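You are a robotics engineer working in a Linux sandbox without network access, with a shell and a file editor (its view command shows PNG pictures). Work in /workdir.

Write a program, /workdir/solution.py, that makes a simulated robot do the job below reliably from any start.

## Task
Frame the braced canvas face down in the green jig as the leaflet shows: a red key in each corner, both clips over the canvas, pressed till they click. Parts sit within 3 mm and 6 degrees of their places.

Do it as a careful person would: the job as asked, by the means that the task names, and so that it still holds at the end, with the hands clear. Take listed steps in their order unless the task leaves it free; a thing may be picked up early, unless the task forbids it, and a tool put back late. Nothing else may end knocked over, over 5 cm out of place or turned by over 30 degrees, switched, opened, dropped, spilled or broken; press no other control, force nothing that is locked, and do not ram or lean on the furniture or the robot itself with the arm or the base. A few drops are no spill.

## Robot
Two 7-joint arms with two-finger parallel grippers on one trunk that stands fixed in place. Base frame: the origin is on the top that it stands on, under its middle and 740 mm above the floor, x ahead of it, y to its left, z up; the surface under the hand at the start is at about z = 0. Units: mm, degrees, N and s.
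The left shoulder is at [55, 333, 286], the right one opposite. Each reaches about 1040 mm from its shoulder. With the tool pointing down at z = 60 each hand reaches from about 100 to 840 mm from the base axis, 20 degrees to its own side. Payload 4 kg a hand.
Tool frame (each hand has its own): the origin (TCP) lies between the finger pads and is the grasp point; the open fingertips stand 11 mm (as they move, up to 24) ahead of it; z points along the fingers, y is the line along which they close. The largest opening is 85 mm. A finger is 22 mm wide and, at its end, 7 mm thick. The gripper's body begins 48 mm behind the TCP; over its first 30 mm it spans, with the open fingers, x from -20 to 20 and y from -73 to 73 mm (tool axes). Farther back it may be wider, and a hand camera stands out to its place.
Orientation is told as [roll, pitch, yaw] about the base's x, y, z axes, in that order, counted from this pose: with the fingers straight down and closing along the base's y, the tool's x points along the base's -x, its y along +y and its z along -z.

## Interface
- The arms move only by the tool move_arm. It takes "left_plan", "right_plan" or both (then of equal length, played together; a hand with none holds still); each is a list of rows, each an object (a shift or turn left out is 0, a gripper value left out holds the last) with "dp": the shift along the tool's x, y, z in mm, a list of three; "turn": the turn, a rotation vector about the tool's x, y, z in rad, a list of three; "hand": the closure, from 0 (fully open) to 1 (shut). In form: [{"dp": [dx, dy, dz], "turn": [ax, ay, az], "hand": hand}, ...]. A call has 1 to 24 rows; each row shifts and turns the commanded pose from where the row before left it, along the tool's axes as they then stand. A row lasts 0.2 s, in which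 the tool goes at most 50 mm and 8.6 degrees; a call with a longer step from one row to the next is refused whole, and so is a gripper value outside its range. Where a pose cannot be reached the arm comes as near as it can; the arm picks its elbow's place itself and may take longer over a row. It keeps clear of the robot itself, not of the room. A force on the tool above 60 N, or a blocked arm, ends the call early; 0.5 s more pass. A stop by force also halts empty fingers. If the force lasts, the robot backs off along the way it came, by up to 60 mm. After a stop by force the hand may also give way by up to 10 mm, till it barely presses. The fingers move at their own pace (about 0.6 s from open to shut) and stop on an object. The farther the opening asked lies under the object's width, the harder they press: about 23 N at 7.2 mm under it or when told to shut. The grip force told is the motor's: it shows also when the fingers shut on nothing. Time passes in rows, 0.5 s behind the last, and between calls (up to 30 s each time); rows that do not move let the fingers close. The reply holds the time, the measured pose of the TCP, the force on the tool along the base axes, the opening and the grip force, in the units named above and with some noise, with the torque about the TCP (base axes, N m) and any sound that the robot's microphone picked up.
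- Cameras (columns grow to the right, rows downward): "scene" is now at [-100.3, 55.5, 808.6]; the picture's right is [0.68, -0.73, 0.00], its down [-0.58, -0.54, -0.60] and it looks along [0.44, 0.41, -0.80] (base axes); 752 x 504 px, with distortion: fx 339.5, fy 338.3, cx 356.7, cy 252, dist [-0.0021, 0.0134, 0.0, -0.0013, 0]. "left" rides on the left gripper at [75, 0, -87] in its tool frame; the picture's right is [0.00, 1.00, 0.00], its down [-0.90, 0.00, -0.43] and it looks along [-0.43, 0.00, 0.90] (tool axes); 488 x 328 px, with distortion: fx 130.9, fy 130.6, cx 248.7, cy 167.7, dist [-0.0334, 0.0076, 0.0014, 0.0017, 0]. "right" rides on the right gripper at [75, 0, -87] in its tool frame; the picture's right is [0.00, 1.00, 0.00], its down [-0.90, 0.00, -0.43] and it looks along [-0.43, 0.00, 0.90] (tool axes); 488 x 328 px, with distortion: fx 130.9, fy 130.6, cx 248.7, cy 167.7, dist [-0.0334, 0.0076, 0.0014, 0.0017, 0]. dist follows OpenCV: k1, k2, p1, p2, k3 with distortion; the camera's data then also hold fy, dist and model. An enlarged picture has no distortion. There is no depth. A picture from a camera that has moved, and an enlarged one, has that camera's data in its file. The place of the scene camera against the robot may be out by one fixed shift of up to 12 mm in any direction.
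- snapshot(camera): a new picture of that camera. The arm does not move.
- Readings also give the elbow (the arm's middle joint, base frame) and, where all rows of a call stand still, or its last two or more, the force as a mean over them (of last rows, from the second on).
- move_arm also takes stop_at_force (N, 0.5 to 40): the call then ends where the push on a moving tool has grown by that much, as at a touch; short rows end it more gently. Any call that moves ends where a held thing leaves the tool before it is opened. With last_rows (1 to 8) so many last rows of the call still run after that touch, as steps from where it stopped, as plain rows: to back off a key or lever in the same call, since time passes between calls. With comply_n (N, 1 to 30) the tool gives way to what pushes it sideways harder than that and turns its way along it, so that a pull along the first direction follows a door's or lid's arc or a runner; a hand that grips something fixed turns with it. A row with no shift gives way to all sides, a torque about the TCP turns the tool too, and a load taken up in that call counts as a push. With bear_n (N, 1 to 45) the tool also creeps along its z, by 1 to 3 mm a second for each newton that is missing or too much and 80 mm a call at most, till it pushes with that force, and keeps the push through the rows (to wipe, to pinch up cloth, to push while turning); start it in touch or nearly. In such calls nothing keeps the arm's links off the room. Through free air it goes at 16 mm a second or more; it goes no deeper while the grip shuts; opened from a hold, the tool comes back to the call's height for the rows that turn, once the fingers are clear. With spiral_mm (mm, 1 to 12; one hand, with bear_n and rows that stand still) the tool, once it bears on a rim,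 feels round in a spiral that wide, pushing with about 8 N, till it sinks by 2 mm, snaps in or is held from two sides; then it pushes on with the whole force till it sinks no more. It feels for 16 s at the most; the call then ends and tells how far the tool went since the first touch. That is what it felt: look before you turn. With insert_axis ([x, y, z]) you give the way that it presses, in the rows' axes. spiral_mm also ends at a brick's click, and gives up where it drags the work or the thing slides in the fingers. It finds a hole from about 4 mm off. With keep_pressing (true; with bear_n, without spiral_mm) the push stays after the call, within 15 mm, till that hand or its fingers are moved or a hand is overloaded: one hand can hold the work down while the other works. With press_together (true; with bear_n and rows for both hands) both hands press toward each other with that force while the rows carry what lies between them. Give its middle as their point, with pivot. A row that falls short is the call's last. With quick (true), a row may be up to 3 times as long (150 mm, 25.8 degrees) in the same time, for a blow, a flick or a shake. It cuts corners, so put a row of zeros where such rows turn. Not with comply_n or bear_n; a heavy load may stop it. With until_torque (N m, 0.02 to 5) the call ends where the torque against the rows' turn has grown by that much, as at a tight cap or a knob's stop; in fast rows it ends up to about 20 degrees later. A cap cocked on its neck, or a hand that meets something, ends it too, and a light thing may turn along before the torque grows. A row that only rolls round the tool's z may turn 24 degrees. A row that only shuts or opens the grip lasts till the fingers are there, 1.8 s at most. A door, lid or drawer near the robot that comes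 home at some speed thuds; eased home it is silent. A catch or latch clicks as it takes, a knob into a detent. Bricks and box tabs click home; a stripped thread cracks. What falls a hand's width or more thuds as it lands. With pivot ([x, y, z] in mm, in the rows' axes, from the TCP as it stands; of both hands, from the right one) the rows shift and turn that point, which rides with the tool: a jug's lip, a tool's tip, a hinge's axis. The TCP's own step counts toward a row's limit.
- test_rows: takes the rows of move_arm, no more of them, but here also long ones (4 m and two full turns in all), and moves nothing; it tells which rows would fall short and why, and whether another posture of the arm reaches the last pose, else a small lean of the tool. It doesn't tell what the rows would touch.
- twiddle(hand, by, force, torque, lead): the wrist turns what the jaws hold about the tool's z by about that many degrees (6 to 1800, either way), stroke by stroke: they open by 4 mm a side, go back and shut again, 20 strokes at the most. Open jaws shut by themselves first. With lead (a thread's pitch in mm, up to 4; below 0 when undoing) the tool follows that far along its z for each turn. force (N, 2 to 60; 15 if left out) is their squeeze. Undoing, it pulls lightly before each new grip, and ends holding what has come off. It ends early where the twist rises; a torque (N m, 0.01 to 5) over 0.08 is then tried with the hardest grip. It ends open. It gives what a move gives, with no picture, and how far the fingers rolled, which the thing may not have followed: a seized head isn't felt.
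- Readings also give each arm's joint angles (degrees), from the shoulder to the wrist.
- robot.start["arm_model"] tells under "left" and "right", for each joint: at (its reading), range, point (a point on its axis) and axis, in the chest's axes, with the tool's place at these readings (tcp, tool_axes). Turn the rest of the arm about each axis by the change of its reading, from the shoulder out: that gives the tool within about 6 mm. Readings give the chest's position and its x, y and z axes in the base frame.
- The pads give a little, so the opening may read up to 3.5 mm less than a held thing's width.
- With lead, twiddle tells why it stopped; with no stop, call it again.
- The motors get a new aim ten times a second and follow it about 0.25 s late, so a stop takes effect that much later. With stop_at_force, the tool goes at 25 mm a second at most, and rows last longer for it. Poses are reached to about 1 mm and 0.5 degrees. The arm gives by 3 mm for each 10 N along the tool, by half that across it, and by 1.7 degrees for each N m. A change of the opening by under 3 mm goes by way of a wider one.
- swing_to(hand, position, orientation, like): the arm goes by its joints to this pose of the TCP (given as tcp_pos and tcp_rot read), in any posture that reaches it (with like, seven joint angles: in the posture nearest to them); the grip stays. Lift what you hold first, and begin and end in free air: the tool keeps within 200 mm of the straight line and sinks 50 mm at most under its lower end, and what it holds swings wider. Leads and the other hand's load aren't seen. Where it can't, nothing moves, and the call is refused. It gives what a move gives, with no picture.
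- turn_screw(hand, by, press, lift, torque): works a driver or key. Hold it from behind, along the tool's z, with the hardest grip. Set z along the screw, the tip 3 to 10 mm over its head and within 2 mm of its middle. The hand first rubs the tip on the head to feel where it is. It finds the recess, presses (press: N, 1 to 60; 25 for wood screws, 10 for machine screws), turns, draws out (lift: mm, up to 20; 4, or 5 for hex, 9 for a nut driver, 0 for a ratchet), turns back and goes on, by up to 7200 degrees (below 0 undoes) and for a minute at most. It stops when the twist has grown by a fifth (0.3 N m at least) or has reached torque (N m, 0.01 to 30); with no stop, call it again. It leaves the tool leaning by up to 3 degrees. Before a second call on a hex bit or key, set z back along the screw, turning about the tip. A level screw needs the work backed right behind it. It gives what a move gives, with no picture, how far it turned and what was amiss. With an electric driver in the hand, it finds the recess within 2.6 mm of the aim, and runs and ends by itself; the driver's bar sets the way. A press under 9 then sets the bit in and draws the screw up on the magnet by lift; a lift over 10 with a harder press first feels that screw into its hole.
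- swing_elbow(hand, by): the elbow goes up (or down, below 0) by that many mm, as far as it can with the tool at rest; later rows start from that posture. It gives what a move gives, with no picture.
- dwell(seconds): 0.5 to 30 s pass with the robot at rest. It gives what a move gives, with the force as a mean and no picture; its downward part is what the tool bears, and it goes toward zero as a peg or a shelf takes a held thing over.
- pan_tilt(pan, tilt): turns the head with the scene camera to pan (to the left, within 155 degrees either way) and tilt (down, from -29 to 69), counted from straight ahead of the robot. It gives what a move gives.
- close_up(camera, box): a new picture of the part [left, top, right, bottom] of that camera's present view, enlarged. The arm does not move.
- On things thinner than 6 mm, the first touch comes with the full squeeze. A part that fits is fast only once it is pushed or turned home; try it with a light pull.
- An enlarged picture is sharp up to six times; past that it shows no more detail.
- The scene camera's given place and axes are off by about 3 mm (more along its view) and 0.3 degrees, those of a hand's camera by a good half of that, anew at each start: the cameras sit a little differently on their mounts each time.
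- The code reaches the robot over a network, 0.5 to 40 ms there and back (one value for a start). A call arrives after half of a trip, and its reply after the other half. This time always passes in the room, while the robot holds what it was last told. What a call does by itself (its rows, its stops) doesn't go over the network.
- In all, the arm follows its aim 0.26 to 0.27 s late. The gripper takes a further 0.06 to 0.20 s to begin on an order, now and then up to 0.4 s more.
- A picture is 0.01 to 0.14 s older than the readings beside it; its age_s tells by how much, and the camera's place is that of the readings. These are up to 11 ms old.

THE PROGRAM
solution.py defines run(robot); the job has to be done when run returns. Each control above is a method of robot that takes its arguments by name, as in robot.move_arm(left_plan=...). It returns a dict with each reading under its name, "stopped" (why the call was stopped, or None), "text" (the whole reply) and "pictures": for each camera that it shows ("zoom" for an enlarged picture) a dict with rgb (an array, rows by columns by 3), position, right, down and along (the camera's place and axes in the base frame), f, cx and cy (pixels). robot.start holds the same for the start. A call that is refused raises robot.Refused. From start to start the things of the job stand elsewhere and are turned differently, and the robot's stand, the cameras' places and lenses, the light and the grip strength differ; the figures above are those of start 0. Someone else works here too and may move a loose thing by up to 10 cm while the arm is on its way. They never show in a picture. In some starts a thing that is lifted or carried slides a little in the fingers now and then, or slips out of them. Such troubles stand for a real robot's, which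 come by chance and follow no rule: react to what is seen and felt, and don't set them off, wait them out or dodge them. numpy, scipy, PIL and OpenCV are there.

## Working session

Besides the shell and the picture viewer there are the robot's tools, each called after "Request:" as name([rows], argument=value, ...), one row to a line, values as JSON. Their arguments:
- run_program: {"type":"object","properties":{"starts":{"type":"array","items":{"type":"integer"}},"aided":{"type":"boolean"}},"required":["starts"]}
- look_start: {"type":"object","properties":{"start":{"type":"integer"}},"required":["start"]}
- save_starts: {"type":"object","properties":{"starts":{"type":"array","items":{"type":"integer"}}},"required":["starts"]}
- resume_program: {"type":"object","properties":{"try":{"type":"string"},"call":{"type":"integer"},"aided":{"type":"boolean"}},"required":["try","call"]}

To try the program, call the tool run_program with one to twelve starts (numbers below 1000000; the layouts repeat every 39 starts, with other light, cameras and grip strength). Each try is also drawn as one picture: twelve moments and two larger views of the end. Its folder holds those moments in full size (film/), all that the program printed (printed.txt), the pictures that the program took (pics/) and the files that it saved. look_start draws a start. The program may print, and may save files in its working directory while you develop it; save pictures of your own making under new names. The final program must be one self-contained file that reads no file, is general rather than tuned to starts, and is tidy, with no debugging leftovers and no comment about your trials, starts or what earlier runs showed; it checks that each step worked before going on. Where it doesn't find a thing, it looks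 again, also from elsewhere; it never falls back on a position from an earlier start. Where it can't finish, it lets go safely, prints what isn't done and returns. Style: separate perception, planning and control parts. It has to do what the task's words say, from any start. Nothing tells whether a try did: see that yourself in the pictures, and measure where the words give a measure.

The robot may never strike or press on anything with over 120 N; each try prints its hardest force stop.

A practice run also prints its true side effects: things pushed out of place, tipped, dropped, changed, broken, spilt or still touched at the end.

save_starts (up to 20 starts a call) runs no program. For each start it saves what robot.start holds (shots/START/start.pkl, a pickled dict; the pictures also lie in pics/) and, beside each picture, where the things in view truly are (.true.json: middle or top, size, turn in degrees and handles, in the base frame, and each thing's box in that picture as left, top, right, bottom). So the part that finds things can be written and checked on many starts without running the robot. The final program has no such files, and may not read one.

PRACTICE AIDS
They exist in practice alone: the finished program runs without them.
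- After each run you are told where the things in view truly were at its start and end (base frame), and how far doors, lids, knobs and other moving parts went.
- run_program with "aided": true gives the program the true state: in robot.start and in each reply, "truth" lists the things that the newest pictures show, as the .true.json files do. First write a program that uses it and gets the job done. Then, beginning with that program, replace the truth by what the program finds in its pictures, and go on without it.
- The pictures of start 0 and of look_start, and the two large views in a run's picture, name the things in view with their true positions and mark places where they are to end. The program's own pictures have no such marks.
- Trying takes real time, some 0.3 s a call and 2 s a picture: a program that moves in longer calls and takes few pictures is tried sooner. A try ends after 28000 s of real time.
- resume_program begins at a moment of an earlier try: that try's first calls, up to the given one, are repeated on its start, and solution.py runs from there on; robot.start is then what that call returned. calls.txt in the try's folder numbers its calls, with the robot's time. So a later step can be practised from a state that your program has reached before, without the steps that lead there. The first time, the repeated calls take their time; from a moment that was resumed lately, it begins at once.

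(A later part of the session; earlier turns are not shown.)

Request:
run_program(starts=[42,156,167,169,172,173,159,195])

```text
start 42: the program ran to its end; ended at 749 s after 449 calls; force stops 0; side effects: none; picture: runs/029_start42/film.png
truly, at the start (base frame, mm): long frame moulding middle [302.0, 198.0, 15.0], turned -14.0 degrees; butterfly key middle [266.0, 489.0, 8.0], turned 46.0 degrees; short frame moulding middle [380.0, -176.0, 11.0], turned -178.0 degrees; long frame moulding middle [300.0, 283.0, 15.0], turned 0.0 degrees; butterfly key middle [135.0, 87.0, 8.0], turned 164.0 degrees; short frame moulding middle [321.0, -249.0, 11.0], turned -174.0 degrees; butterfly key middle [297.0, 408.0, 8.0], turned 65.0 degrees; braced canvas middle [326.0, -420.0, 8.0], turned 9.0 degrees; canvas clip middle [135.0, 341.0, 8.0], turned -154.0 degrees; canvas clip middle [377.0, 434.0, 8.0], turned 20.0 degrees; picture frame leaflet middle [605.0, -46.0, 133.0], turned -88.0 degrees
truly, at the end (base frame, mm): long frame moulding middle [216.0, 0.0, 27.0], turned -90.0 degrees; butterfly key middle [377.0, -108.0, 26.0], turned 45.0 degrees; short frame moulding middle [295.0, -104.0, 23.0], turned 0.0 degrees; butterfly key middle [214.0, -107.0, 26.0], turned -45.0 degrees; long frame moulding middle [374.0, 0.0, 27.0], turned 90.0 degrees; short frame moulding middle [295.0, 104.0, 23.0], turned -180.0 degrees; butterfly key middle [213.0, 107.0, 26.0], turned 44.0 degrees; braced canvas middle [294.0, 1.0, 26.0], turned 90.0 degrees; canvas clip middle [135.0, 341.0, 8.0], turned -154.0 degrees; canvas clip middle [227.0, 0.0, 42.0], turned -90.0 degrees
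|389] REFUSED swing_to was refused: it found no way there; nothing moved
[ 683|390] REFUSED swing_to was refused: it found no way there; nothing moved
[ 683|390] REFUSED swing_to was refused: it found no way there; nothing moved
[ 683|390] REFUSED swing_to was refused: it found no way there; nothing moved
[ 683|390] REFUSED swing_to was refused: it found no way there; nothing moved
[ 686|391] REFUSED swing_to was refused: it found no way there; nothing moved
[ 686|391] REFUSED swing_to was refused: it found no way there; nothing moved
[ 688|392] REFUSED swing_to was refused: it found no way there; nothing moved
[ 691|393] REFUSED swing_to was refused: it found no way there; nothing moved
[ 691|393] REFUSED swing_to was refused: it found no way there; nothing moved
[ 691|393] REFUSED swing_to was refused: it found no way there; nothing moved
[ 694|394] REFUSED swing_to was refused: it found no way there; nothing moved
[ 699|395] REFUSED swing_to was refused: it found no way there; nothing moved
[ 699|395] REFUSED swing_to was refused: it found no way there; nothing moved
[ 700|396] REFUSED swing_to was refused: it found no way there; nothing moved
[ 705|397] REFUSED swing_to was refused: it found no way there; nothing moved
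[ 705|397] REFUSED swing_to was refused: it found no way there; nothing moved
[ 705|397] REFUSED swing_to was refused: it found no way there; nothing moved
[ 717|398] REFUSED swing_to was refused: it found no way there; nothing moved
[ 721|399] REFUSED swing_to was refused: it found no way there; nothing moved
[ 722|400] REFUSED swing_to was refused: it found no way there; nothing moved
[ 722|400] REFUSED swing_to was refused: it found no way there; nothing moved
[ 729|401] REFUSED swing_to was refused: it found no way there; nothing moved
[ 730|402] REFUSED swing_to was refused: it found no way there; nothing moved
[ 730|402] REFUSED swing_to was refused: it found no way there; nothing moved
[ 738|403] REFUSED swing_to was refused: it found no way there; nothing moved
[ 738|403] REFUSED swing_to was refused: it found no way there; nothing moved
[ 738|403] REFUSED swing_to was refused: it found no way there; nothing moved
[ 738|403] REFUSED swing_to was refused: it found no way there; nothing moved
[ 738|403] REFUSED swing_to was refused: it found no way there; nothing moved
[ 738|403] Giving up: swing_to was refused: it found no way there; nothing moved
[ 749|404] Not fitted: 1 x clip
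[ 749|404] END real 1125 cpu 171 pics 148 fitted 10

start 156: the program ran to its end; ended at 511 s after 336 calls; force stops 0; side effects: none; picture: runs/029_start156/film.png
truly, at the start (base frame, mm): long frame moulding middle [237.0, 597.0, 15.0], turned -11.0 degrees; butterfly key middle [480.0, 654.0, 8.0], turned 114.0 degrees; short frame moulding middle [171.0, 206.0, 11.0], turned 172.0 degrees; butterfly key middle [322.0, 883.0, 8.0], turned -179.0 degrees; long frame moulding middle [503.0, 825.0, 15.0], turned -118.0 degrees; butterfly key middle [522.0, 615.0, 8.0], turned 102.0 degrees; short frame moulding middle [312.0, 133.0, 11.0], turned 179.0 degrees; butterfly key middle [454.0, 591.0, 8.0], turned -89.0 degrees; braced canvas middle [307.0, -17.0, 8.0], turned 165.0 degrees; canvas clip middle [339.0, 764.0, 8.0], turned 146.0 degrees; canvas clip middle [128.0, 690.0, 8.0], turned 46.0 degrees; picture frame leaflet middle [605.0, 367.0, 133.0], turned -88.0 degrees; square pot rim middle [230.0, -163.0, 9.0], turned -90.0 degrees; grooved post middle [264.0, -269.0, 79.0], turned 180.0 degrees; grooved post middle [206.0, -269.0, 79.0], turned 180.0 degrees; grooved post middle [264.0, -327.0, 79.0], turned 180.0 degrees
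truly, at the end (base frame, mm): long frame moulding middle [216.0, 400.0, 27.0], turned -90.0 degrees; butterfly key middle [214.0, 507.0, 26.0], turned 43.0 degrees; short frame moulding middle [295.0, 297.0, 23.0], turned 0.0 degrees; butterfly key middle [377.0, 508.0, 26.0], turned 135.0 degrees; long frame moulding middle [374.0, 401.0, 27.0], turned 90.0 degrees; butterfly key middle [214.0, 293.0, 26.0], turned 135.0 degrees; short frame moulding middle [295.0, 504.0, 23.0], turned -180.0 degrees; butterfly key middle [377.0, 294.0, 26.0], turned -135.0 degrees; braced canvas middle [295.0, 400.0, 26.0], turned -90.0 degrees; canvas clip middle [227.0, 400.0, 42.0], turned -89.0 degrees; canvas clip middle [363.0, 401.0, 42.0], turned 90.0 degrees
[ 511|336] The frame is finished.
[ 511|336] END real 800 cpu 68 pics 138 fitted 11

start 167: the program ran to its end; ended at 672 s after 378 calls; force stops 0; side effects: none; picture: runs/029_start167/film.png
truly, at the start (base frame, mm): long frame moulding middle [301.0, 105.0, 15.0], turned 173.0 degrees; butterfly key middle [214.0, 377.0, 8.0], turned -57.0 degrees; short frame moulding middle [267.0, -277.0, 11.0], turned 179.0 degrees; butterfly key middle [96.0, 128.0, 8.0], turned 114.0 degrees; long frame moulding middle [324.0, 231.0, 15.0], turned -12.0 degrees; butterfly key middle [440.0, -10.0, 8.0], turned -115.0 degrees; short frame moulding middle [265.0, -345.0, 11.0], turned -180.0 degrees; butterfly key middle [352.0, 329.0, 8.0], turned 131.0 degrees; braced canvas middle [324.0, -510.0, 8.0], turned 173.0 degrees; canvas clip middle [259.0, 434.0, 8.0], turned -72.0 degrees; canvas clip middle [161.0, 343.0, 8.0], turned 135.0 degrees; picture frame leaflet middle [579.0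, 5.0, 133.0], turned -95.0 degrees; square pot rim middle [230.0, -663.0, 9.0], turned -90.0 degrees
truly, at the end (base frame, mm): long frame moulding middle [374.0, -100.0, 27.0], turned 90.0 degrees; butterfly key middle [377.0, -207.0, 26.0], turned -135.0 degrees; short frame moulding middle [295.0, -204.0, 23.0], turned 0.0 degrees; butterfly key middle [214.0, 8.0, 26.0], turned 44.0 degrees; long frame moulding middle [216.0, -99.0, 27.0], turned -90.0 degrees; butterfly key middle [440.0, -10.0, 8.0], turned -115.0 degrees; short frame moulding middle [296.0, 4.0, 23.0], turned 180.0 degrees; butterfly key middle [377.0, 8.0, 26.0], turned 135.0 degrees; braced canvas middle [324.0, -510.0, 8.0], turned 173.0 degrees; canvas clip middle [259.0, 434.0, 8.0], turned -72.0 degrees; canvas clip middle [161.0, 343.0, 8.0], turned 135.0 degrees
[ 663|377] Giving up: a key is nowhere to be seen
[ 672|378] Not fitted: 1 x key, 1 x canvas, 2 x clip
[ 672|378] END real 1097 cpu 159 pics 181 fitted 7

start 169: the program ran to its end; ended at 523 s after 331 calls; force stops 0; side effects: none; picture: runs/029_start169/film.png
truly, at the start (base frame, mm): long frame moulding middle [337.0, 181.0, 15.0], turned -4.0 degrees; butterfly key middle [153.0, 95.0, 8.0], turned -7.0 degrees; short frame moulding middle [365.0, -204.0, 11.0], turned -170.0 degrees; butterfly key middle [318.0, 474.0, 8.0], turned -76.0 degrees; long frame moulding middle [303.0, 305.0, 15.0], turned 1.0 degrees; butterfly key middle [202.0, 357.0, 8.0], turned 160.0 degrees; short frame moulding middle [245.0, -286.0, 11.0], turned -178.0 degrees; butterfly key middle [276.0, 373.0, 8.0], turned 146.0 degrees; braced canvas middle [287.0, -409.0, 8.0], turned -166.0 degrees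; canvas clip middle [91.0, 251.0, 8.0], turned 119.0 degrees; canvas clip middle [376.0, 382.0, 8.0], turned 29.0 degrees; picture frame leaflet middle [609.0, 72.0, 133.0], turned -86.0 degrees
truly, at the end (base frame, mm): long frame moulding middle [373.0, 0.0, 27.0], turned 90.0 degrees; butterfly key middle [213.0, -107.0, 26.0], turned -45.0 degrees; short frame moulding middle [294.0, 104.0, 23.0], turned 180.0 degrees; butterfly key middle [376.0, -108.0, 26.0], turned -135.0 degrees; long frame moulding middle [216.0, 1.0, 27.0], turned -90.0 degrees; butterfly key middle [213.0, 107.0, 26.0], turned -135.0 degrees; short frame moulding middle [294.0, -104.0, 23.0], turned 0.0 degrees; butterfly key middle [377.0, 107.0, 26.0], turned 136.0 degrees; braced canvas middle [295.0, 1.0, 26.0], turned -90.0 degrees; canvas clip middle [362.0, 0.0, 42.0], turned 91.0 degrees; canvas clip middle [227.0, 1.0, 42.0], turned -90.0 degrees
[ 523|331] The frame is finished.
[ 523|331] END real 858 cpu 128 pics 140 fitted 11

start 172: the program ran to its end; ended at 663 s after 375 calls; force stops 0; side effects: none; picture: runs/029_start172/film.png
truly, at the start (base frame, mm): long frame moulding middle [314.0, 601.0, 15.0], turned -6.0 degrees; butterfly key middle [160.0, 614.0, 8.0], turned 101.0 degrees; short frame moulding middle [314.0, 219.0, 11.0], turned -10.0 degrees; butterfly key middle [82.0, 736.0, 8.0], turned 155.0 degrees; long frame moulding middle [348.0, 711.0, 15.0], turned 17.0 degrees; butterfly key middle [155.0, 676.0, 8.0], turned -132.0 degrees; short frame moulding middle [385.0, 125.0, 11.0], turned -177.0 degrees; butterfly key middle [65.0, 455.0, 8.0], turned 59.0 degrees; braced canvas middle [217.0, -9.0, 8.0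], turned 6.0 degrees; canvas clip middle [521.0, 706.0, 8.0], turned -61.0 degrees; canvas clip middle [130.0, 884.0, 8.0], turned 129.0 degrees; square pot rim middle [230.0, -163.0, 9.0], turned -90.0 degrees; grooved post middle [264.0, -269.0, 79.0], turned 180.0 degrees; grooved post middle [206.0, -269.0, 79.0], turned 180.0 degrees
truly, at the end (base frame, mm): long frame moulding middle [217.0, 400.0, 27.0], turned -90.0 degrees; butterfly key middle [213.0, 507.0, 26.0], turned -135.0 degrees; short frame moulding middle [296.0, 296.0, 23.0], turned 0.0 degrees; butterfly key middle [377.0, 293.0, 26.0], turned 45.0 degrees; long frame moulding middle [374.0, 400.0, 27.0], turned 90.0 degrees; butterfly key middle [376.0, 507.0, 26.0], turned 135.0 degrees; short frame moulding middle [295.0, 504.0, 23.0], turned 180.0 degrees; butterfly key middle [214.0, 293.0, 26.0], turned -44.0 degrees; braced canvas middle [294.0, 399.0, 26.0], turned 90.0 degrees; canvas clip middle [228.0, 400.0, 42.0], turned -89.0 degrees; canvas clip middle [363.0, 400.0, 42.0], turned 90.0 degrees
[ 663|375] The frame is finished.
[ 663|375] END real 1104 cpu 227 pics 180 fitted 11

start 173: the program ran to its end; ended at 587 s after 378 calls; force stops 0; side effects: none; picture: runs/029_start173/film.png
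truly, at the start (base frame, mm): long frame moulding middle [262.0, 155.0, 15.0], turned -8.0 degrees; butterfly key middle [574.0, 194.0, 8.0], turned -20.0 degrees; short frame moulding middle [115.0, -182.0, 11.0], turned -42.0 degrees; butterfly key middle [34.0, 136.0, 8.0], turned 81.0 degrees; long frame moulding middle [274.0, 230.0, 15.0], turned 0.0 degrees; butterfly key middle [79.0, 35.0, 8.0], turned 13.0 degrees; short frame moulding middle [291.0, -328.0, 11.0], turned -175.0 degrees; butterfly key middle [406.0, 419.0, 8.0], turned 4.0 degrees; braced canvas middle [321.0, -453.0, 8.0], turned 6.0 degrees; canvas clip middle [184.0, 437.0, 8.0], turned -112.0 degrees; canvas clip middle [253.0, 378.0, 8.0], turned 68.0 degrees; picture frame leaflet middle [576.0, -111.0, 133.0], turned -97.0 degrees
truly, at the end (base frame, mm): long frame moulding middle [216.0, -50.0, 27.0], turned -90.0 degrees; butterfly key middle [377.0, 56.0, 26.0], turned -45.0 degrees; short frame moulding middle [295.0, -154.0, 23.0], turned 0.0 degrees; butterfly key middle [213.0, 57.0, 26.0], turned 44.0 degrees; long frame moulding middle [373.0, -51.0, 27.0], turned 90.0 degrees; butterfly key middle [213.0, -158.0, 26.0], turned 134.0 degrees; short frame moulding middle [295.0, 53.0, 23.0], turned 180.0 degrees; butterfly key middle [377.0, -158.0, 26.0], turned -137.0 degrees; braced canvas middle [293.0, -51.0, 26.0], turned 90.0 degrees; canvas clip middle [116.0, 398.0, 8.0], turned -114.0 degrees; canvas clip middle [362.0, -51.0, 42.0], turned 89.0 degrees
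3|320] REFUSED swing_to was refused: it found no way there; nothing moved
[ 493|320] REFUSED swing_to was refused: it found no way there; nothing moved
[ 493|320] REFUSED swing_to was refused: it found no way there; nothing moved
[ 493|320] REFUSED swing_to was refused: it found no way there; nothing moved
[ 504|321] REFUSED swing_to was refused: it found no way there; nothing moved
[ 506|322] REFUSED swing_to was refused: it found no way there; nothing moved
[ 506|322] REFUSED swing_to was refused: it found no way there; nothing moved
[ 512|323] REFUSED swing_to was refused: it found no way there; nothing moved
[ 513|324] REFUSED swing_to was refused: it found no way there; nothing moved
[ 513|324] REFUSED swing_to was refused: it found no way there; nothing moved
[ 520|325] REFUSED swing_to was refused: it found no way there; nothing moved
[ 520|325] REFUSED swing_to was refused: it found no way there; nothing moved
[ 520|325] REFUSED swing_to was refused: it found no way there; nothing moved
[ 526|326] REFUSED swing_to was refused: it found no way there; nothing moved
[ 527|327] REFUSED swing_to was refused: it found no way there; nothing moved
[ 527|327] REFUSED swing_to was refused: it found no way there; nothing moved
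[ 533|328] REFUSED swing_to was refused: it found no way there; nothing moved
[ 534|329] REFUSED swing_to was refused: it found no way there; nothing moved
[ 541|330] REFUSED swing_to was refused: it found no way there; nothing moved
[ 542|331] REFUSED swing_to was refused: it found no way there; nothing moved
[ 542|331] REFUSED swing_to was refused: it found no way there; nothing moved
[ 552|332] REFUSED swing_to was refused: it found no way there; nothing moved
[ 553|333] REFUSED swing_to was refused: it found no way there; nothing moved
[ 554|334] REFUSED swing_to was refused: it found no way there; nothing moved
[ 561|335] REFUSED swing_to was refused: it found no way there; nothing moved
[ 562|336] REFUSED swing_to was refused: it found no way there; nothing moved
[ 563|337] REFUSED swing_to was refused: it found no way there; nothing moved
[ 579|339] REFUSED swing_to was refused: it found no way there; nothing moved
[ 581|340] REFUSED swing_to was refused: it found no way there; nothing moved
[ 584|341] REFUSED swing_to was refused: it found no way there; nothing moved
[ 584|341] Giving up: swing_to was refused: it found no way there; nothing moved
[ 587|342] Not fitted: 1 x clip
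[ 587|342] END real 947 cpu 152 pics 127 fitted 10

start 159: the program ran to its end; ended at 741 s after 439 calls; force stops 0; side effects: none; picture: runs/029_start159/film.png
truly, at the start (base frame, mm): long frame moulding middle [302.0, 198.0, 15.0], turned -14.0 degrees; butterfly key middle [265.0, 489.0, 8.0], turned 46.0 degrees; short frame moulding middle [380.0, -176.0, 11.0], turned -178.0 degrees; long frame moulding middle [300.0, 283.0, 15.0], turned 0.0 degrees; butterfly key middle [135.0, 87.0, 8.0], turned 164.0 degrees; short frame moulding middle [321.0, -249.0, 11.0], turned -174.0 degrees; butterfly key middle [297.0, 408.0, 8.0], turned 65.0 degrees; braced canvas middle [327.0, -420.0, 8.0], turned 9.0 degrees; canvas clip middle [135.0, 341.0, 8.0], turned -154.0 degrees; canvas clip middle [376.0, 434.0, 8.0], turned 20.0 degrees; picture frame leaflet middle [605.0, -46.0, 133.0], turned -88.0 degrees
truly, at the end (base frame, mm): long frame moulding middle [217.0, 1.0, 27.0], turned -90.0 degrees; butterfly key middle [377.0, 107.0, 26.0], turned -45.0 degrees; short frame moulding middle [295.0, -104.0, 23.0], turned 0.0 degrees; butterfly key middle [377.0, -107.0, 26.0], turned 45.0 degrees; long frame moulding middle [374.0, 0.0, 27.0], turned 90.0 degrees; butterfly key middle [213.0, -107.0, 26.0], turned 136.0 degrees; short frame moulding middle [295.0, 104.0, 23.0], turned 180.0 degrees; butterfly key middle [213.0, 108.0, 26.0], turned 45.0 degrees; braced canvas middle [295.0, 1.0, 26.0], turned 90.0 degrees; canvas clip middle [135.0, 341.0, 8.0], turned -154.0 degrees; canvas clip middle [228.0, 1.0, 42.0], turned -89.0 degrees
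|377] REFUSED swing_to was refused: it found no way there; nothing moved
[ 672|377] REFUSED swing_to was refused: it found no way there; nothing moved
[ 672|377] REFUSED swing_to was refused: it found no way there; nothing moved
[ 672|377] REFUSED swing_to was refused: it found no way there; nothing moved
[ 676|378] REFUSED swing_to was refused: it found no way there; nothing moved
[ 676|378] REFUSED swing_to was refused: it found no way there; nothing moved
[ 676|378] REFUSED swing_to was refused: it found no way there; nothing moved
[ 679|379] REFUSED swing_to was refused: it found no way there; nothing moved
[ 679|379] REFUSED swing_to was refused: it found no way there; nothing moved
[ 679|379] REFUSED swing_to was refused: it found no way there; nothing moved
[ 679|379] REFUSED swing_to was refused: it found no way there; nothing moved
[ 681|380] REFUSED swing_to was refused: it found no way there; nothing moved
[ 685|381] REFUSED swing_to was refused: it found no way there; nothing moved
[ 686|382] REFUSED swing_to was refused: it found no way there; nothing moved
[ 686|382] REFUSED swing_to was refused: it found no way there; nothing moved
[ 690|383] REFUSED swing_to was refused: it found no way there; nothing moved
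[ 692|384] REFUSED swing_to was refused: it found no way there; nothing moved
[ 696|385] REFUSED swing_to was refused: it found no way there; nothing moved
[ 709|386] REFUSED swing_to was refused: it found no way there; nothing moved
[ 712|387] REFUSED swing_to was refused: it found no way there; nothing moved
[ 714|388] REFUSED swing_to was refused: it found no way there; nothing moved
[ 714|388] REFUSED swing_to was refused: it found no way there; nothing moved
[ 721|389] REFUSED swing_to was refused: it found no way there; nothing moved
[ 721|389] REFUSED swing_to was refused: it found no way there; nothing moved
[ 721|389] REFUSED swing_to was refused: it found no way there; nothing moved
[ 728|390] REFUSED swing_to was refused: it found no way there; nothing moved
[ 729|391] REFUSED swing_to was refused: it found no way there; nothing moved
[ 729|391] REFUSED swing_to was refused: it found no way there; nothing moved
[ 737|392] REFUSED swing_to was refused: it found no way there; nothing moved
[ 737|392] REFUSED swing_to was refused: it found no way there; nothing moved
[ 737|392] Giving up: swing_to was refused: it found no way there; nothing moved
[ 741|393] Not fitted: 1 x clip
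[ 741|393] END real 1138 cpu 224 pics 152 fitted 10

start 195: the program ran to its end; ended at 507 s after 333 calls; force stops 0; side effects: none; picture: runs/029_start195/film.png
truly, at the start (base frame, mm): long frame moulding middle [237.0, 597.0, 15.0], turned -11.0 degrees; butterfly key middle [481.0, 654.0, 8.0], turned 114.0 degrees; short frame moulding middle [171.0, 206.0, 11.0], turned 172.0 degrees; butterfly key middle [323.0, 882.0, 8.0], turned -179.0 degrees; long frame moulding middle [503.0, 825.0, 15.0], turned -118.0 degrees; butterfly key middle [522.0, 615.0, 8.0], turned 102.0 degrees; short frame moulding middle [312.0, 133.0, 11.0], turned 178.0 degrees; butterfly key middle [454.0, 591.0, 8.0], turned -89.0 degrees; braced canvas middle [307.0, -17.0, 8.0], turned 165.0 degrees; canvas clip middle [339.0, 763.0, 8.0], turned 146.0 degrees; canvas clip middle [128.0, 690.0, 8.0], turned 46.0 degrees; square pot rim middle [230.0, -163.0, 9.0], turned -90.0 degrees; grooved post middle [264.0, -269.0, 79.0], turned 180.0 degrees; grooved post middle [206.0, -269.0, 79.0], turned 180.0 degrees; picture frame leaflet middle [605.0, 367.0, 133.0], turned -88.0 degrees; grooved post middle [264.0, -327.0, 79.0], turned 180.0 degrees
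truly, at the end (base frame, mm): long frame moulding middle [217.0, 400.0, 27.0], turned -90.0 degrees; butterfly key middle [213.0, 507.0, 26.0], turned 45.0 degrees; short frame moulding middle [295.0, 297.0, 23.0], turned 0.0 degrees; butterfly key middle [377.0, 508.0, 26.0], turned 138.0 degrees; long frame moulding middle [374.0, 401.0, 27.0], turned 90.0 degrees; butterfly key middle [213.0, 293.0, 26.0], turned 135.0 degrees; short frame moulding middle [295.0, 504.0, 23.0], turned -180.0 degrees; butterfly key middle [377.0, 294.0, 26.0], turned -137.0 degrees; braced canvas middle [295.0, 400.0, 26.0], turned -90.0 degrees; canvas clip middle [228.0, 400.0, 42.0], turned -90.0 degrees; canvas clip middle [363.0, 401.0, 42.0], turned 90.0 degrees
[ 507|333] The frame is finished.
[ 507|333] END real 810 cpu 74 pics 139 fitted 11
```

```bash
cd /workdir && grep -n "PLAN clip" runs/029_start42/trace.txt | head -30; awk '/PLAN clip/{f=1} f' runs/029_start42/trace.txt | cut -c1-330 | sed -n 1,70p
```

```text
132:[ 600|340] PLAN clip left (379.7 423.3 0.0|19.0) -> 0 (216.2 0.7 34.0|-90.1) lean 0 gc 0.0 open 34 cost 2.1 1.2s
139:[ 634|356] PLAN clip left (122.9 -140.2 0.0|-90.0) -> 0 (216.2 0.7 34.0|-90.1) lean 0 gc 0.0 open 34 cost 0.5 1.0s
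150:[ 655|380] PLAN clip right (129.9 350.6 0.0|-153.9) -> 1 (374.0 0.6 34.0|90.0) lean -24 gc 2.5 open 34 cost 5.4 0.9s
158:[ 671|384] PLAN clip right (129.9 350.6 0.0|-153.9) -> 1 (374.0 0.6 34.0|90.0) lean -24 gc 2.5 open 34 cost 4.3 1.1s
166:[ 674|386] PLAN clip right (129.9 350.6 0.0|-153.9) -> 1 (374.0 0.6 34.0|90.0) lean -24 gc 2.5 open 34 cost 4.7 0.9s
174:[ 674|386] PLAN clip right (129.9 350.6 0.0|-153.9) -> 1 (374.0 0.6 34.0|90.0) lean -24 gc 2.5 open 34 cost 5.0 1.2s
182:[ 679|388] PLAN clip right (129.9 350.6 0.0|-153.9) -> 1 (374.0 0.6 34.0|90.0) lean -24 gc 2.5 open 34 cost 5.5 1.0s
190:[ 681|389] PLAN clip right (129.9 350.6 0.0|-153.9) -> 1 (374.0 0.6 34.0|90.0) lean -24 gc 2.5 open 34 cost 5.9 1.2s
198:[ 683|390] PLAN clip right (129.9 350.6 0.0|-153.9) -> 1 (374.0 0.6 34.0|90.0) lean -24 gc 2.5 open 34 cost 6.2 1.3s
206:[ 686|391] PLAN clip right (129.9 350.6 0.0|-153.9) -> 1 (374.0 0.6 34.0|90.0) lean -24 gc 2.5 open 34 cost 6.7 1.2s
214:[ 691|393] PLAN clip right (129.9 350.6 0.0|-153.9) -> 1 (374.0 0.6 34.0|90.0) lean -24 gc 2.5 open 34 cost 6.9 1.1s
222:[ 694|394] PLAN clip right (129.9 350.6 0.0|-153.9) -> 1 (374.0 0.6 34.0|90.0) lean -24 gc 2.5 open 34 cost 7.8 0.9s
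230:[ 700|396] PLAN clip right (129.9 350.6 0.0|-153.9) -> 1 (374.0 0.6 34.0|90.0) lean -24 gc 2.5 open 34 cost 7.9 1.1s
238:[ 705|397] PLAN clip left (129.9 350.6 0.0|-153.9) -> None (122.9 -140.2 0.0|-180.0) lean -36 gc 4.2 open 34 cost 12.2 6.5s
246:[ 722|400] PLAN clip left (129.9 350.6 0.0|-153.9) -> None (122.9 -140.2 0.0|-180.0) lean -36 gc 4.2 open 34 cost 11.2 6.8s
254:[ 730|402] PLAN clip left (129.9 350.6 0.0|-153.9) -> None (122.9 -140.2 0.0|-180.0) lean -36 gc 4.2 open 34 cost 11.7 6.4s
262:[ 738|403] PLAN clip left (129.9 350.6 0.0|-153.9) -> None (122.9 -140.2 0.0|135.0) lean -36 gc 4.5 open 34 cost 12.0 6.7s
[ 600|340] PLAN clip left (379.7 423.3 0.0|19.0) -> 0 (216.2 0.7 34.0|-90.1) lean 0 gc 0.0 open 34 cost 2.1 1.2s
[ 611|344]   rec clip OK (380.5 423.5 0.0|20.3) d (0.8 -0.1 0.0|1.3) 0.79:0.79  [134]
[ 617|347]   grip 15.9 F 37 err [-0.2 -0.2  0.3]
[ 621|350]   inhand clip 0.25:0.25 (0.1 -0.1 0.3|0.0 0.0 1.4) [135]
[ 621|350] Setback: the clip does not sit in the fingers as it should
[ 625|352]   inhand clip 0.24:0.24 (0.0 0.2 0.1|0.0 -0.0 0.8) [136]
[ 631|354]   lower left -0.3 part-seat (0.4 -0.1 -0.3|0.1 0.0 0.1) F [-0.7 -0.3  0.8]
[ 634|356] PLAN clip left (122.9 -140.2 0.0|-90.0) -> 0 (216.2 0.7 34.0|-90.1) lean 0 gc 0.0 open 34 cost 0.5 1.0s
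[ 637|359]   rec clip OK (123.0 -141.1 0.0|-98.9) d (0.9 0.0 0.0|-8.9) 0.83:0.83  [137]
[ 642|362]   grip 15.7 F 37 err [-0.4  0.9  0.4]
[ 646|365]   inhand clip 0.75:0.75 (0.1 0.2 -0.6|0.0 0.0 0.7) [138]
[ 646|367]   frame (-0.8 0.0 0.0|-0.1) (0.7 -0.7 0.0|-0.1) (-0.7 -0.3 0.0|0.1) (0.8 0.2 0.0|0.1) [139, 140]
[ 653|371]     heard: snap
[ 653|371]   lower left 0.4 part-seat (0.3 -0.2 0.4|-0.1 0.0 -0.3) F [-0.4  0.   0.8]
[ 655|374]   rec clip OK (216.1 0.2 34.0|-90.1) d (0.5 -0.3 0.0|-0.0) 0.85:0.85  [141]
[ 655|374] FITTED clip 0 (-0.4 -0.3 0.0|-0.1) 141
[ 655|380]   rec clip OK (129.9 350.6 0.0|-153.9) d (0.0 -1.6 0.0|-0.4) 0.65:0.65  [147]
[ 655|380] FOUND True 11 cpu 2
[ 655|380] PLAN clip right (129.9 350.6 0.0|-153.9) -> 1 (374.0 0.6 34.0|90.0) lean -24 gc 2.5 open 34 cost 5.4 0.9s
[ 666|382] REFUSED swing_to was refused: it found no way there; nothing moved
[ 666|382]   from [array([-23.5,  -8.2,   1.2,  62.2,   0.2,  99.8,  -0.2]), array([40.4, -8. ,  0.2, 62.1,  0.2, 99.9,  0. ])] {'hand': array('right', dtype='<U5'), 'position': array([135.6, 350.2, 107.1]), 'orientation': array([ -0. , -24. , 176.1]), 'like': array([ 69.9,  69.2, -15. ,  30.7,  -9.7,  85.3, -78.5])}
[ 670|383] REFUSED swing_to was refused: it found no way there; nothing moved
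[ 670|383]   from [array([-23.4,  -8.1,   1.2,  62.3,   0.3,  99.8,  -0.3]), array([ 67.1,  61.5, -12.5,  33.6,  -9.6,  87. , -70.3])] {'hand': array('right', dtype='<U5'), 'position': array([135.6, 350.2, 107.1]), 'orientation': array([ -0. , -24. , 176.1]), 'like': array([ 69.9,  69.2, -15. ,  30.7,  -9.7,  85.3, -78.5])}
[ 671|384] REFUSED swing_to was refused: it found no way there; nothing moved
[ 671|384]   from [array([-23.4,  -8.1,   1.2,  62.3,   0.3,  99.8,  -0.3]), array([ 68.2,  64. , -12.5,  32.7, -10.4,  86.5, -72.5])] {'hand': array('right', dtype='<U5'), 'position': array([135.6, 350.2, 107.1]), 'orientation': array([ -0. , -24. , 176.1]), 'like': array([ 69.9,  69.2, -15. ,  30.7,  -9.7,  85.3, -78.5])}
[ 671|384] Setback: swing_to was refused: it found no way there; nothing moved
[ 671|384] PLAN clip right (129.9 350.6 0.0|-153.9) -> 1 (374.0 0.6 34.0|90.0) lean -24 gc 2.5 open 34 cost 4.3 1.1s
[ 671|384] REFUSED swing_to was refused: it found no way there; nothing moved
[ 671|384]   from [array([-23.4,  -8.1,   1.2,  62.3,   0.3,  99.8,  -0.3]), array([ 68.2,  64. , -12.5,  32.7, -10.4,  86.5, -72.5])] {'hand': array('right', dtype='<U5'), 'position': array([135.6, 350.2, 107.1]), 'orientation': array([ -0. , -24. , 176.1]), 'like': array([ 73.2,  68.3,   0. ,  31.2, -23.4,  86.5, -74.4])}
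[ 673|385] REFUSED swing_to was refused: it found no way there; nothing moved
[ 673|385]   from [array([-23.4,  -8.1,   1.2,  62.3,   0.3,  99.8,  -0.3]), array([ 70.6,  66. ,  -6.5,  32. , -16.7,  86.5, -73.1])] {'hand': array('right', dtype='<U5'), 'position': array([135.6, 350.2, 107.1]), 'orientation': array([ -0. , -24. , 176.1]), 'like': array([ 73.2,  68.3,   0. ,  31.2, -23.4,  86.5, -74.4])}
[ 674|386] REFUSED swing_to was refused: it found no way there; nothing moved
[ 674|386]   from [array([-23.4,  -8.1,   1.2,  62.3,   0.3,  99.8,  -0.3]), array([ 71. ,  66.8,  -6.5,  31.5, -16.9,  86.4, -74. ])] {'hand': array('right', dtype='<U5'), 'position': array([135.6, 350.2, 107.1]), 'orientation': array([ -0. , -24. , 176.1]), 'like': array([ 73.2,  68.3,   0. ,  31.2, -23.4,  86.5, -74.4])}
[ 674|386] Setback: swing_to was refused: it found no way there; nothing moved
[ 674|386] PLAN clip right (129.9 350.6 0.0|-153.9) -> 1 (374.0 0.6 34.0|90.0) lean -24 gc 2.5 open 34 cost 4.7 0.9s
[ 674|386] REFUSED swing_to was refused: it found no way there; nothing moved
[ 674|386]   from [array([-23.4,  -8.1,   1.2,  62.3,   0.3,  99.8,  -0.3]), array([ 71. ,  66.8,  -6.5,  31.5, -16.9,  86.4, -74. ])] {'hand': array('right', dtype='<U5'), 'position': array([135.6, 350.2, 107.1]), 'orientation': array([ -0. , -24. , 176.1]), 'like': array([ 76.8,  68.3,  15. ,  31.6, -37. ,  88.7, -70.6])}
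[ 674|386] REFUSED swing_to was refused: it found no way there; nothing moved
[ 674|386]   from [array([-23.4,  -8.1,   1.2,  62.3,   0.3,  99.8,  -0.3]), array([ 71. ,  66.8,  -6.5,  31.5, -16.9,  86.4, -74. ])] {'hand': array('right', dtype='<U5'), 'position': array([136.3, 349.6, 107.6]), 'orientation': array([  0. , -24. , 176.2]), 'like': array([ 76.4,  68.2,  13.5,  31.6, -35.6,  88.6, -70.9])}
[ 674|386] REFUSED swing_to was refused: it found no way there; nothing moved
[ 674|386]   from [array([-23.4,  -8.1,   1.2,  62.3,   0.3,  99.8,  -0.3]), array([ 71. ,  66.8,  -6.5,  31.5, -16.9,  86.4, -74. ])] {'hand': array('right', dtype='<U5'), 'position': array([138.2, 348.4, 106. ]), 'orientation': array([ -0. , -24.1, 176.5]), 'like': array([ 75.6,  68.2,  11. ,  31.7, -33.3,  88.1, -70.9])}
[ 674|386] Setback: swing_to was refused: it found no way there; nothing moved
[ 674|386] PLAN clip right (129.9 350.6 0.0|-153.9) -> 1 (374.0 0.6 34.0|90.0) lean -24 gc 2.5 open 34 cost 5.0 1.2s
[ 674|386] REFUSED swing_to was refused: it found no way there; nothing moved
[ 674|386]   from [array([-23.4,  -8.1,   1.2,  62.3,   0.3,  99.8,  -0.3]), array([ 71. ,  66.8,  -6.5,  31.5, -16.9,  86.4, -74. ])] {'hand': array('right', dtype='<U5'), 'position': array([135.6, 350.2, 107.1]), 'orientation': array([ -0. , -24. , 176.1]), 'like': array([ 66.9,  70.8, -29.9,  30.4,   4.3,  85. , -82.8])}
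[ 678|387] REFUSED swing_to was refused: it found no way there; nothing moved
[ 678|387]   from [array([-23.4,  -8.1,   1.2,  62.3,   0.3,  99.8,  -0.3]), array([ 70.6,  67.2,  -9.1,  31.5, -14.6,  86. , -74.8])] {'hand': array('right', dtype='<U5'), 'position': array([135.6, 350.2, 107.1]), 'orientation': array([ -0. , -24. , 176.1]), 'like': array([ 66.9,  70.8, -29.9,  30.4,   4.3,  85. , -82.8])}
[ 679|388] REFUSED swing_to was refused: it found no way there; nothing moved
[ 679|388]   from [array([-23.4,  -8.1,   1.2,  62.3,   0.3,  99.8,  -0.3]), array([ 70.7,  67.1,  -9.1,  32. , -14.6,  85.4, -74.8])] {'hand': array('right', dtype='<U5'), 'position': array([135.6, 350.2, 107.1]), 'orientation': array([ -0. , -24. , 176.1]), 'like': array([ 66.9,  70.8, -29.9,  30.4,   4.3,  85. , -82.8])}
[ 679|388] Setback: swing_to was refused: it found no way there; nothing moved
[ 679|388] PLAN clip right (129.9 350.6 0.0|-153.9) -> 1 (374.0 0.6 34.0|90.0) lean -24 gc 2.5 open 34 cost 5.5 1.0s
[ 679|388] REFUSED swing_to was refused: it found no way there; nothing moved
[ 679|388]   from [array([-23.4,  -8.1,   1.2,  62.3,   0.3,  99.8,  -0.3]), array([ 70.7,  67.1,  -9.1,  32. , -14.6,  85.4, -74.8])] {'hand': array('right', dtype='<U5'), 'position': array([135.6, 350.2, 107.1]), 'orientation': array([ -0. , -24. , 176.1]), 'like': array([ 80.2,  69.2,  30.1,  32. , -50.4,  91.8, -67.5])}
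[ 681|389] REFUSED swing_to was refused: it found no way there; nothing moved
[ 681|389]   from [array([-23.4,  -8.1,   1.2,  62.2,   0.3,  99.8,  -0.3]), array([ 72.2,  67.6,  -3.3,  31.6, -19.7,  86.7, -73.8])] {'hand': array('right', dtype='<U5'), 'position': array([135.6, 350.2, 107.1]), 'orientation': array([ -0. , -24. , 176.1]), 'like': array([ 80.2,  69.2,  30.1,  32. , -50.4,  91.8, -67.5])}
[ 681|389] REFUSED swing_to was refused: it found no way there; nothing moved
[ 681|389]   from [array([-23.4,  -8.1,   1.2,  62.2,   0.3,  99.8,  -0.3]), array([ 72.2,  67.6,  -3.3,  31.6, -19.7,  86.7, -73.8])] {'hand': array('right', dtype='<U5'), 'position': array([137.3, 344. , 103.7]), 'orientation': array([  1.1, -24. , 176.1]), 'like': array([ 77. ,  68.5,  16.7,  31.8, -38.1,  89.8, -70. ])}
[ 681|389] Setback: swing_to was refused: it found no way there; nothing moved
[ 681|389] PLAN clip right (129.9 350.6 0.0|-153.9) -> 1 (374.0 0.6 34.0|90.0) lean -24 gc 2.5 open 34 cost 5.9 1.2s
[ 681|389] REFUSED swing_to was refused: it found no way there; nothing moved
[ 681|389]   from [array([-23.4,  -8.1,   1.2,  62.2,   0.3,  99.8,  -0.3]), array([ 72.2,  67.6,  -3.3,  31.6, -19.7,  86.7, -73.8])] {'hand': array('right', dtype='<U5'), 'position': array([135.6, 341.2, 105.2]), 'orientation': array([  1.1, -23.6, 177.4]), 'like': array([ 70.1,  69. , -14.1,  31.1,  -9.8,  86.5, -77.2])}
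[ 683|390] REFUSED swing_to was refused: it found no way there; nothing moved
[ 683|390]   from [array([-23.4,  -8.1,   1.2,  62.3,   0.3,  99.8,  -0.3]), array([ 72.4,  68.2,  -3.3,  30.9, -19.3,  87.5, -73.4])] {'hand': array('right', dtype='<U5'), 'position': array([135.6, 350.2, 107.1]), 'orientation': array([ -0. , -24. , 176.1]), 'like': array([ 64.4,  73. , -44.8,  30. ,  18.5,  85.8, -87.1])}
[ 683|390] REFUSED swing_to was refused: it found no way there; nothing moved
[ 683|390]   from [array([-23.4,  -8.1,   1.2,  62.3,   0.3,  99.8,  -0.3]), array([ 72.4,  68.2,  -3.3,  30.9, -19.3,  87.5, -73.4])] {'hand': array('right', dtype='<U5'), 'position': array([134.7, 339.5, 102.7]), 'orientation': array([  1.5, -23.5, 177.9]), 'like': array([ 70.4,  69.4, -13.8,  30.7,  -9.8,  87.1, -76.8])}
[ 683|390] Setback: swing_to was refused: it found no way there; nothing moved
[ 683|390] PLAN clip right (129.9 350.6 0.0|-153.9) -> 1 (374.0 0.6 34.0|90.0) lean -24 gc 2.5 open 34 cost 6.2 1.3s
[ 683|390] REFUSED swing_to was refused: it found no way there; nothing moved
[ 683|390]   from [array([-23.4,  -8.1,   1.2,  62.3,   0.3,  99.8,  -0.3]), array([ 72.4,  68.2,  -3.3,  30.9, -19.3,  87.5, -73.4])] {'hand': array('right', dtype='<U5'), 'position': array([135.6, 350.2, 107.1]), 'orientation': array([ -0. , -24. , 176.1]), 'like': array([ 83.3,  70.9,  45.2,  32.4, -63.9,  95.7, -65. ])}
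[ 683|390] REFUSED swing_to was refused: it found no way there; nothing moved
```

```bash
cd /workdir && for s in 42 159; do echo == $s; grep -v "from \[array" runs/029_start$s/trace.txt | awk '/PLAN key/{f=1} /PLAN canvas/{f=0} f' | cut -c1-170 | grep -v "frame (\|inhand\|key seen\|press \|lower left"; done
```

```text
== 42
[ 333|206] PLAN key right (135.1 86.9 0.0|-15.8) -> 1 (377.3 107.4 18.5|-45.1) lean 0 gc 0.5 open 31 cost 0.9 2.2s
[ 340|209]   rec key OK (135.2 87.3 0.0|-15.1) d (-0.0 0.4 0.0|0.7) 0.82:0.82  [101]
[ 345|212]   grip 21.9 F 37 err [ 0.1  0.  -0. ]
[ 363|227] FITTED key 1 (0.1 0.8 0.0|-0.2) 104
[ 363|227] PLAN key left (296.9 407.5 0.0|66.2) -> 2 (213.0 107.7 18.5|44.9) lean -12 gc 0.7 open 40 cost 2.7 1.1s
[ 372|231]   rec key OK (297.2 407.8 0.0|65.1) d (0.3 -0.2 0.0|-1.1) 0.84:0.84  [105]
[ 377|234]   grip 21.7 F 37 err [0.1 0.3 0.7]
[ 396|248] FITTED key 2 (-0.2 -0.4 0.0|179.9) 108
[ 396|248] PLAN key left (265.2 488.3 0.0|46.4) -> 0 (376.4 -106.9 18.5|45.0) lean 0 gc 0.0 open 40 cost 1.9 0.6s
[ 403|251]   rec key OK (265.4 488.6 0.0|46.2) d (0.3 0.0 0.0|-0.3) 0.88:0.88  [109]
[ 408|254]   grip 22.2 F 37 err [-0.5 -0.4 -0.3]
[ 431|268] FITTED key 0 (0.1 0.3 0.0|180.0) 112
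[ 431|268] PLAN key left (60.3 405.2 0.0|46.1) -> None (9.4 384.1 0.0|46.1) lean 60 gc 5.0 open 0 cost 7.9 13.7s
[ 431|268]   route 4 7.0s
[ 463|272] see [ 60.3 405.2  15. ] 1 None 113
[ 472|274] see [ 60.3 405.2  15. ] 1 left 113
[ 472|275]   rec key OK (60.5 405.2 0.0|46.9) d (0.2 -0.2 0.0|0.8) 0.87:0.87  [113]
[ 472|275] PLAN key left (60.5 405.2 0.0|46.9) -> None (9.7 384.1 0.0|46.9) lean 60 gc 5.0 open 0 cost 8.4 7.8s
[ 496|281]   dragged to (9.7 384.1 0.0|46.9)
[ 497|282] PLAN key left (9.7 384.1 0.0|46.9) -> 3 (212.5 -107.2 18.5|-45.0) lean -36 gc 3.7 open 40 cost 9.8 0.4s
[ 497|282]   route 5 0.9s
[ 521|289]   rec key OK (-0.0 384.4 0.0|51.1) d (-6.5 7.3 0.0|4.2) 0.89:0.89  [114]
[ 526|292]   grip 21.9 F 37 err [-0.  -0.1  0.7]
[ 528|293]   route 4 4.3s
[ 561|309] FITTED key 3 (-0.3 0.2 0.0|0.0) 117
[ 564|310] see [294.9  -0.1   0. ] 3 left 118
== 159
[ 340|200] PLAN key left (265.4 487.7 0.0|46.4) -> 1 (377.2 107.6 18.5|-45.0) lean 0 gc 0.0 open 40 cost 1.7 1.8s
[ 348|203]   rec key OK (265.6 488.4 0.0|46.2) d (0.7 0.4 0.0|-0.2) 0.87:0.87  [111]
[ 352|206]   grip 21.8 F 31 err [ 0.2 -0.   0.3]
[ 371|220] FITTED key 1 (-0.2 -0.0 0.0|0.0) 114
[ 371|220] PLAN key left (297.1 407.0 0.0|66.0) -> 2 (213.2 107.2 18.5|45.1) lean -12 gc 0.7 open 40 cost 1.6 1.5s
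[ 378|223]   rec key OK (297.3 407.9 0.0|65.1) d (0.9 0.2 0.0|-0.9) 0.85:0.85  [115]
[ 382|226]   grip 22.2 F 30 err [-0.2  0.7  0.1]
[ 401|241] FITTED key 2 (0.3 -0.2 0.0|-179.8) 118
[ 401|241] PLAN key left (135.7 87.0 0.0|-15.8) -> 3 (214.3 -107.3 18.5|-44.9) lean 0 gc 0.5 open 31 cost 1.7 1.5s
[ 407|244]   rec key OK (135.1 87.1 0.0|-15.5) d (-0.5 -0.1 0.0|0.4) 0.87:0.87  [119]
[ 412|247]   grip 22.0 F 31 err [-0.5  0.2 -0. ]
[ 430|261] FITTED key 3 (0.5 -0.3 0.0|0.1) 122
[ 430|261] PLAN key left (59.9 405.0 0.0|47.9) -> None (29.9 405.0 0.0|47.9) lean 60 gc 5.0 open 0 cost 7.8 10.0s
[ 430|261]   route 4 1.7s
[ 452|265] see [ 59.9 405.   15. ] 1 None 123
[ 461|267] see [ 59.9 405.   15. ] 1 left 123
[ 461|268]   rec key OK (59.8 405.5 0.0|46.6) d (0.4 0.5 0.0|-1.3) 0.83:0.83  [123]
[ 461|268] PLAN key left (59.8 405.5 0.0|46.6) -> None (29.8 405.5 0.0|46.6) lean 60 gc 5.0 open 0 cost 8.3 7.3s
[ 484|274]   dragged to (29.8 405.5 0.0|46.6)
[ 484|274] PLAN key left (29.8 405.5 0.0|46.6) -> 0 (377.1 -107.1 18.5|45.0) lean -36 gc 3.7 open 40 cost 11.0 0.3s
[ 484|274]   route 6 2.5s
[ 510|282]   rec key OK (40.9 402.8 0.0|47.0) d (5.6 -10.0 0.0|0.5) 0.84:0.84  [124]
[ 510|282] PLAN key left (40.9 402.8 0.0|47.0) -> None (123.1 -131.6 0.0|-0.0) lean -36 gc 7.7 open 40 cost 14.0 2.3s
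[ 513|284]   rec key OK (40.7 403.2 0.0|47.2) d (0.2 0.4 0.0|0.1) 0.84:0.84  [125]
[ 518|287]   grip 22.2 F 31 err [-0.2 -0.2  0.2]
[ 520|288]   route 6 1.9s
[ 529|291] REFUSED swing_to was refused: it found no way there; nothing moved
[ 529|291]   route 3 0.3s
[ 550|299] PLAN key left (123.1 -131.6 0.0|-0.0) -> 0 (377.1 -107.1 18.5|45.0) lean 0 gc 0.0 open 40 cost 2.2 0.7s
[ 559|303]   rec key OK (123.2 -131.0 0.0|0.4) d (0.1 0.6 0.0|0.4) 0.86:0.86  [127]
[ 564|306]   grip 21.8 F 31 err [-0.2  0.2  0.5]
[ 583|321] FITTED key 0 (0.1 0.6 0.0|180.0) 130
[ 587|322] see [295.1   0.4   0. ] 3 left 131
```

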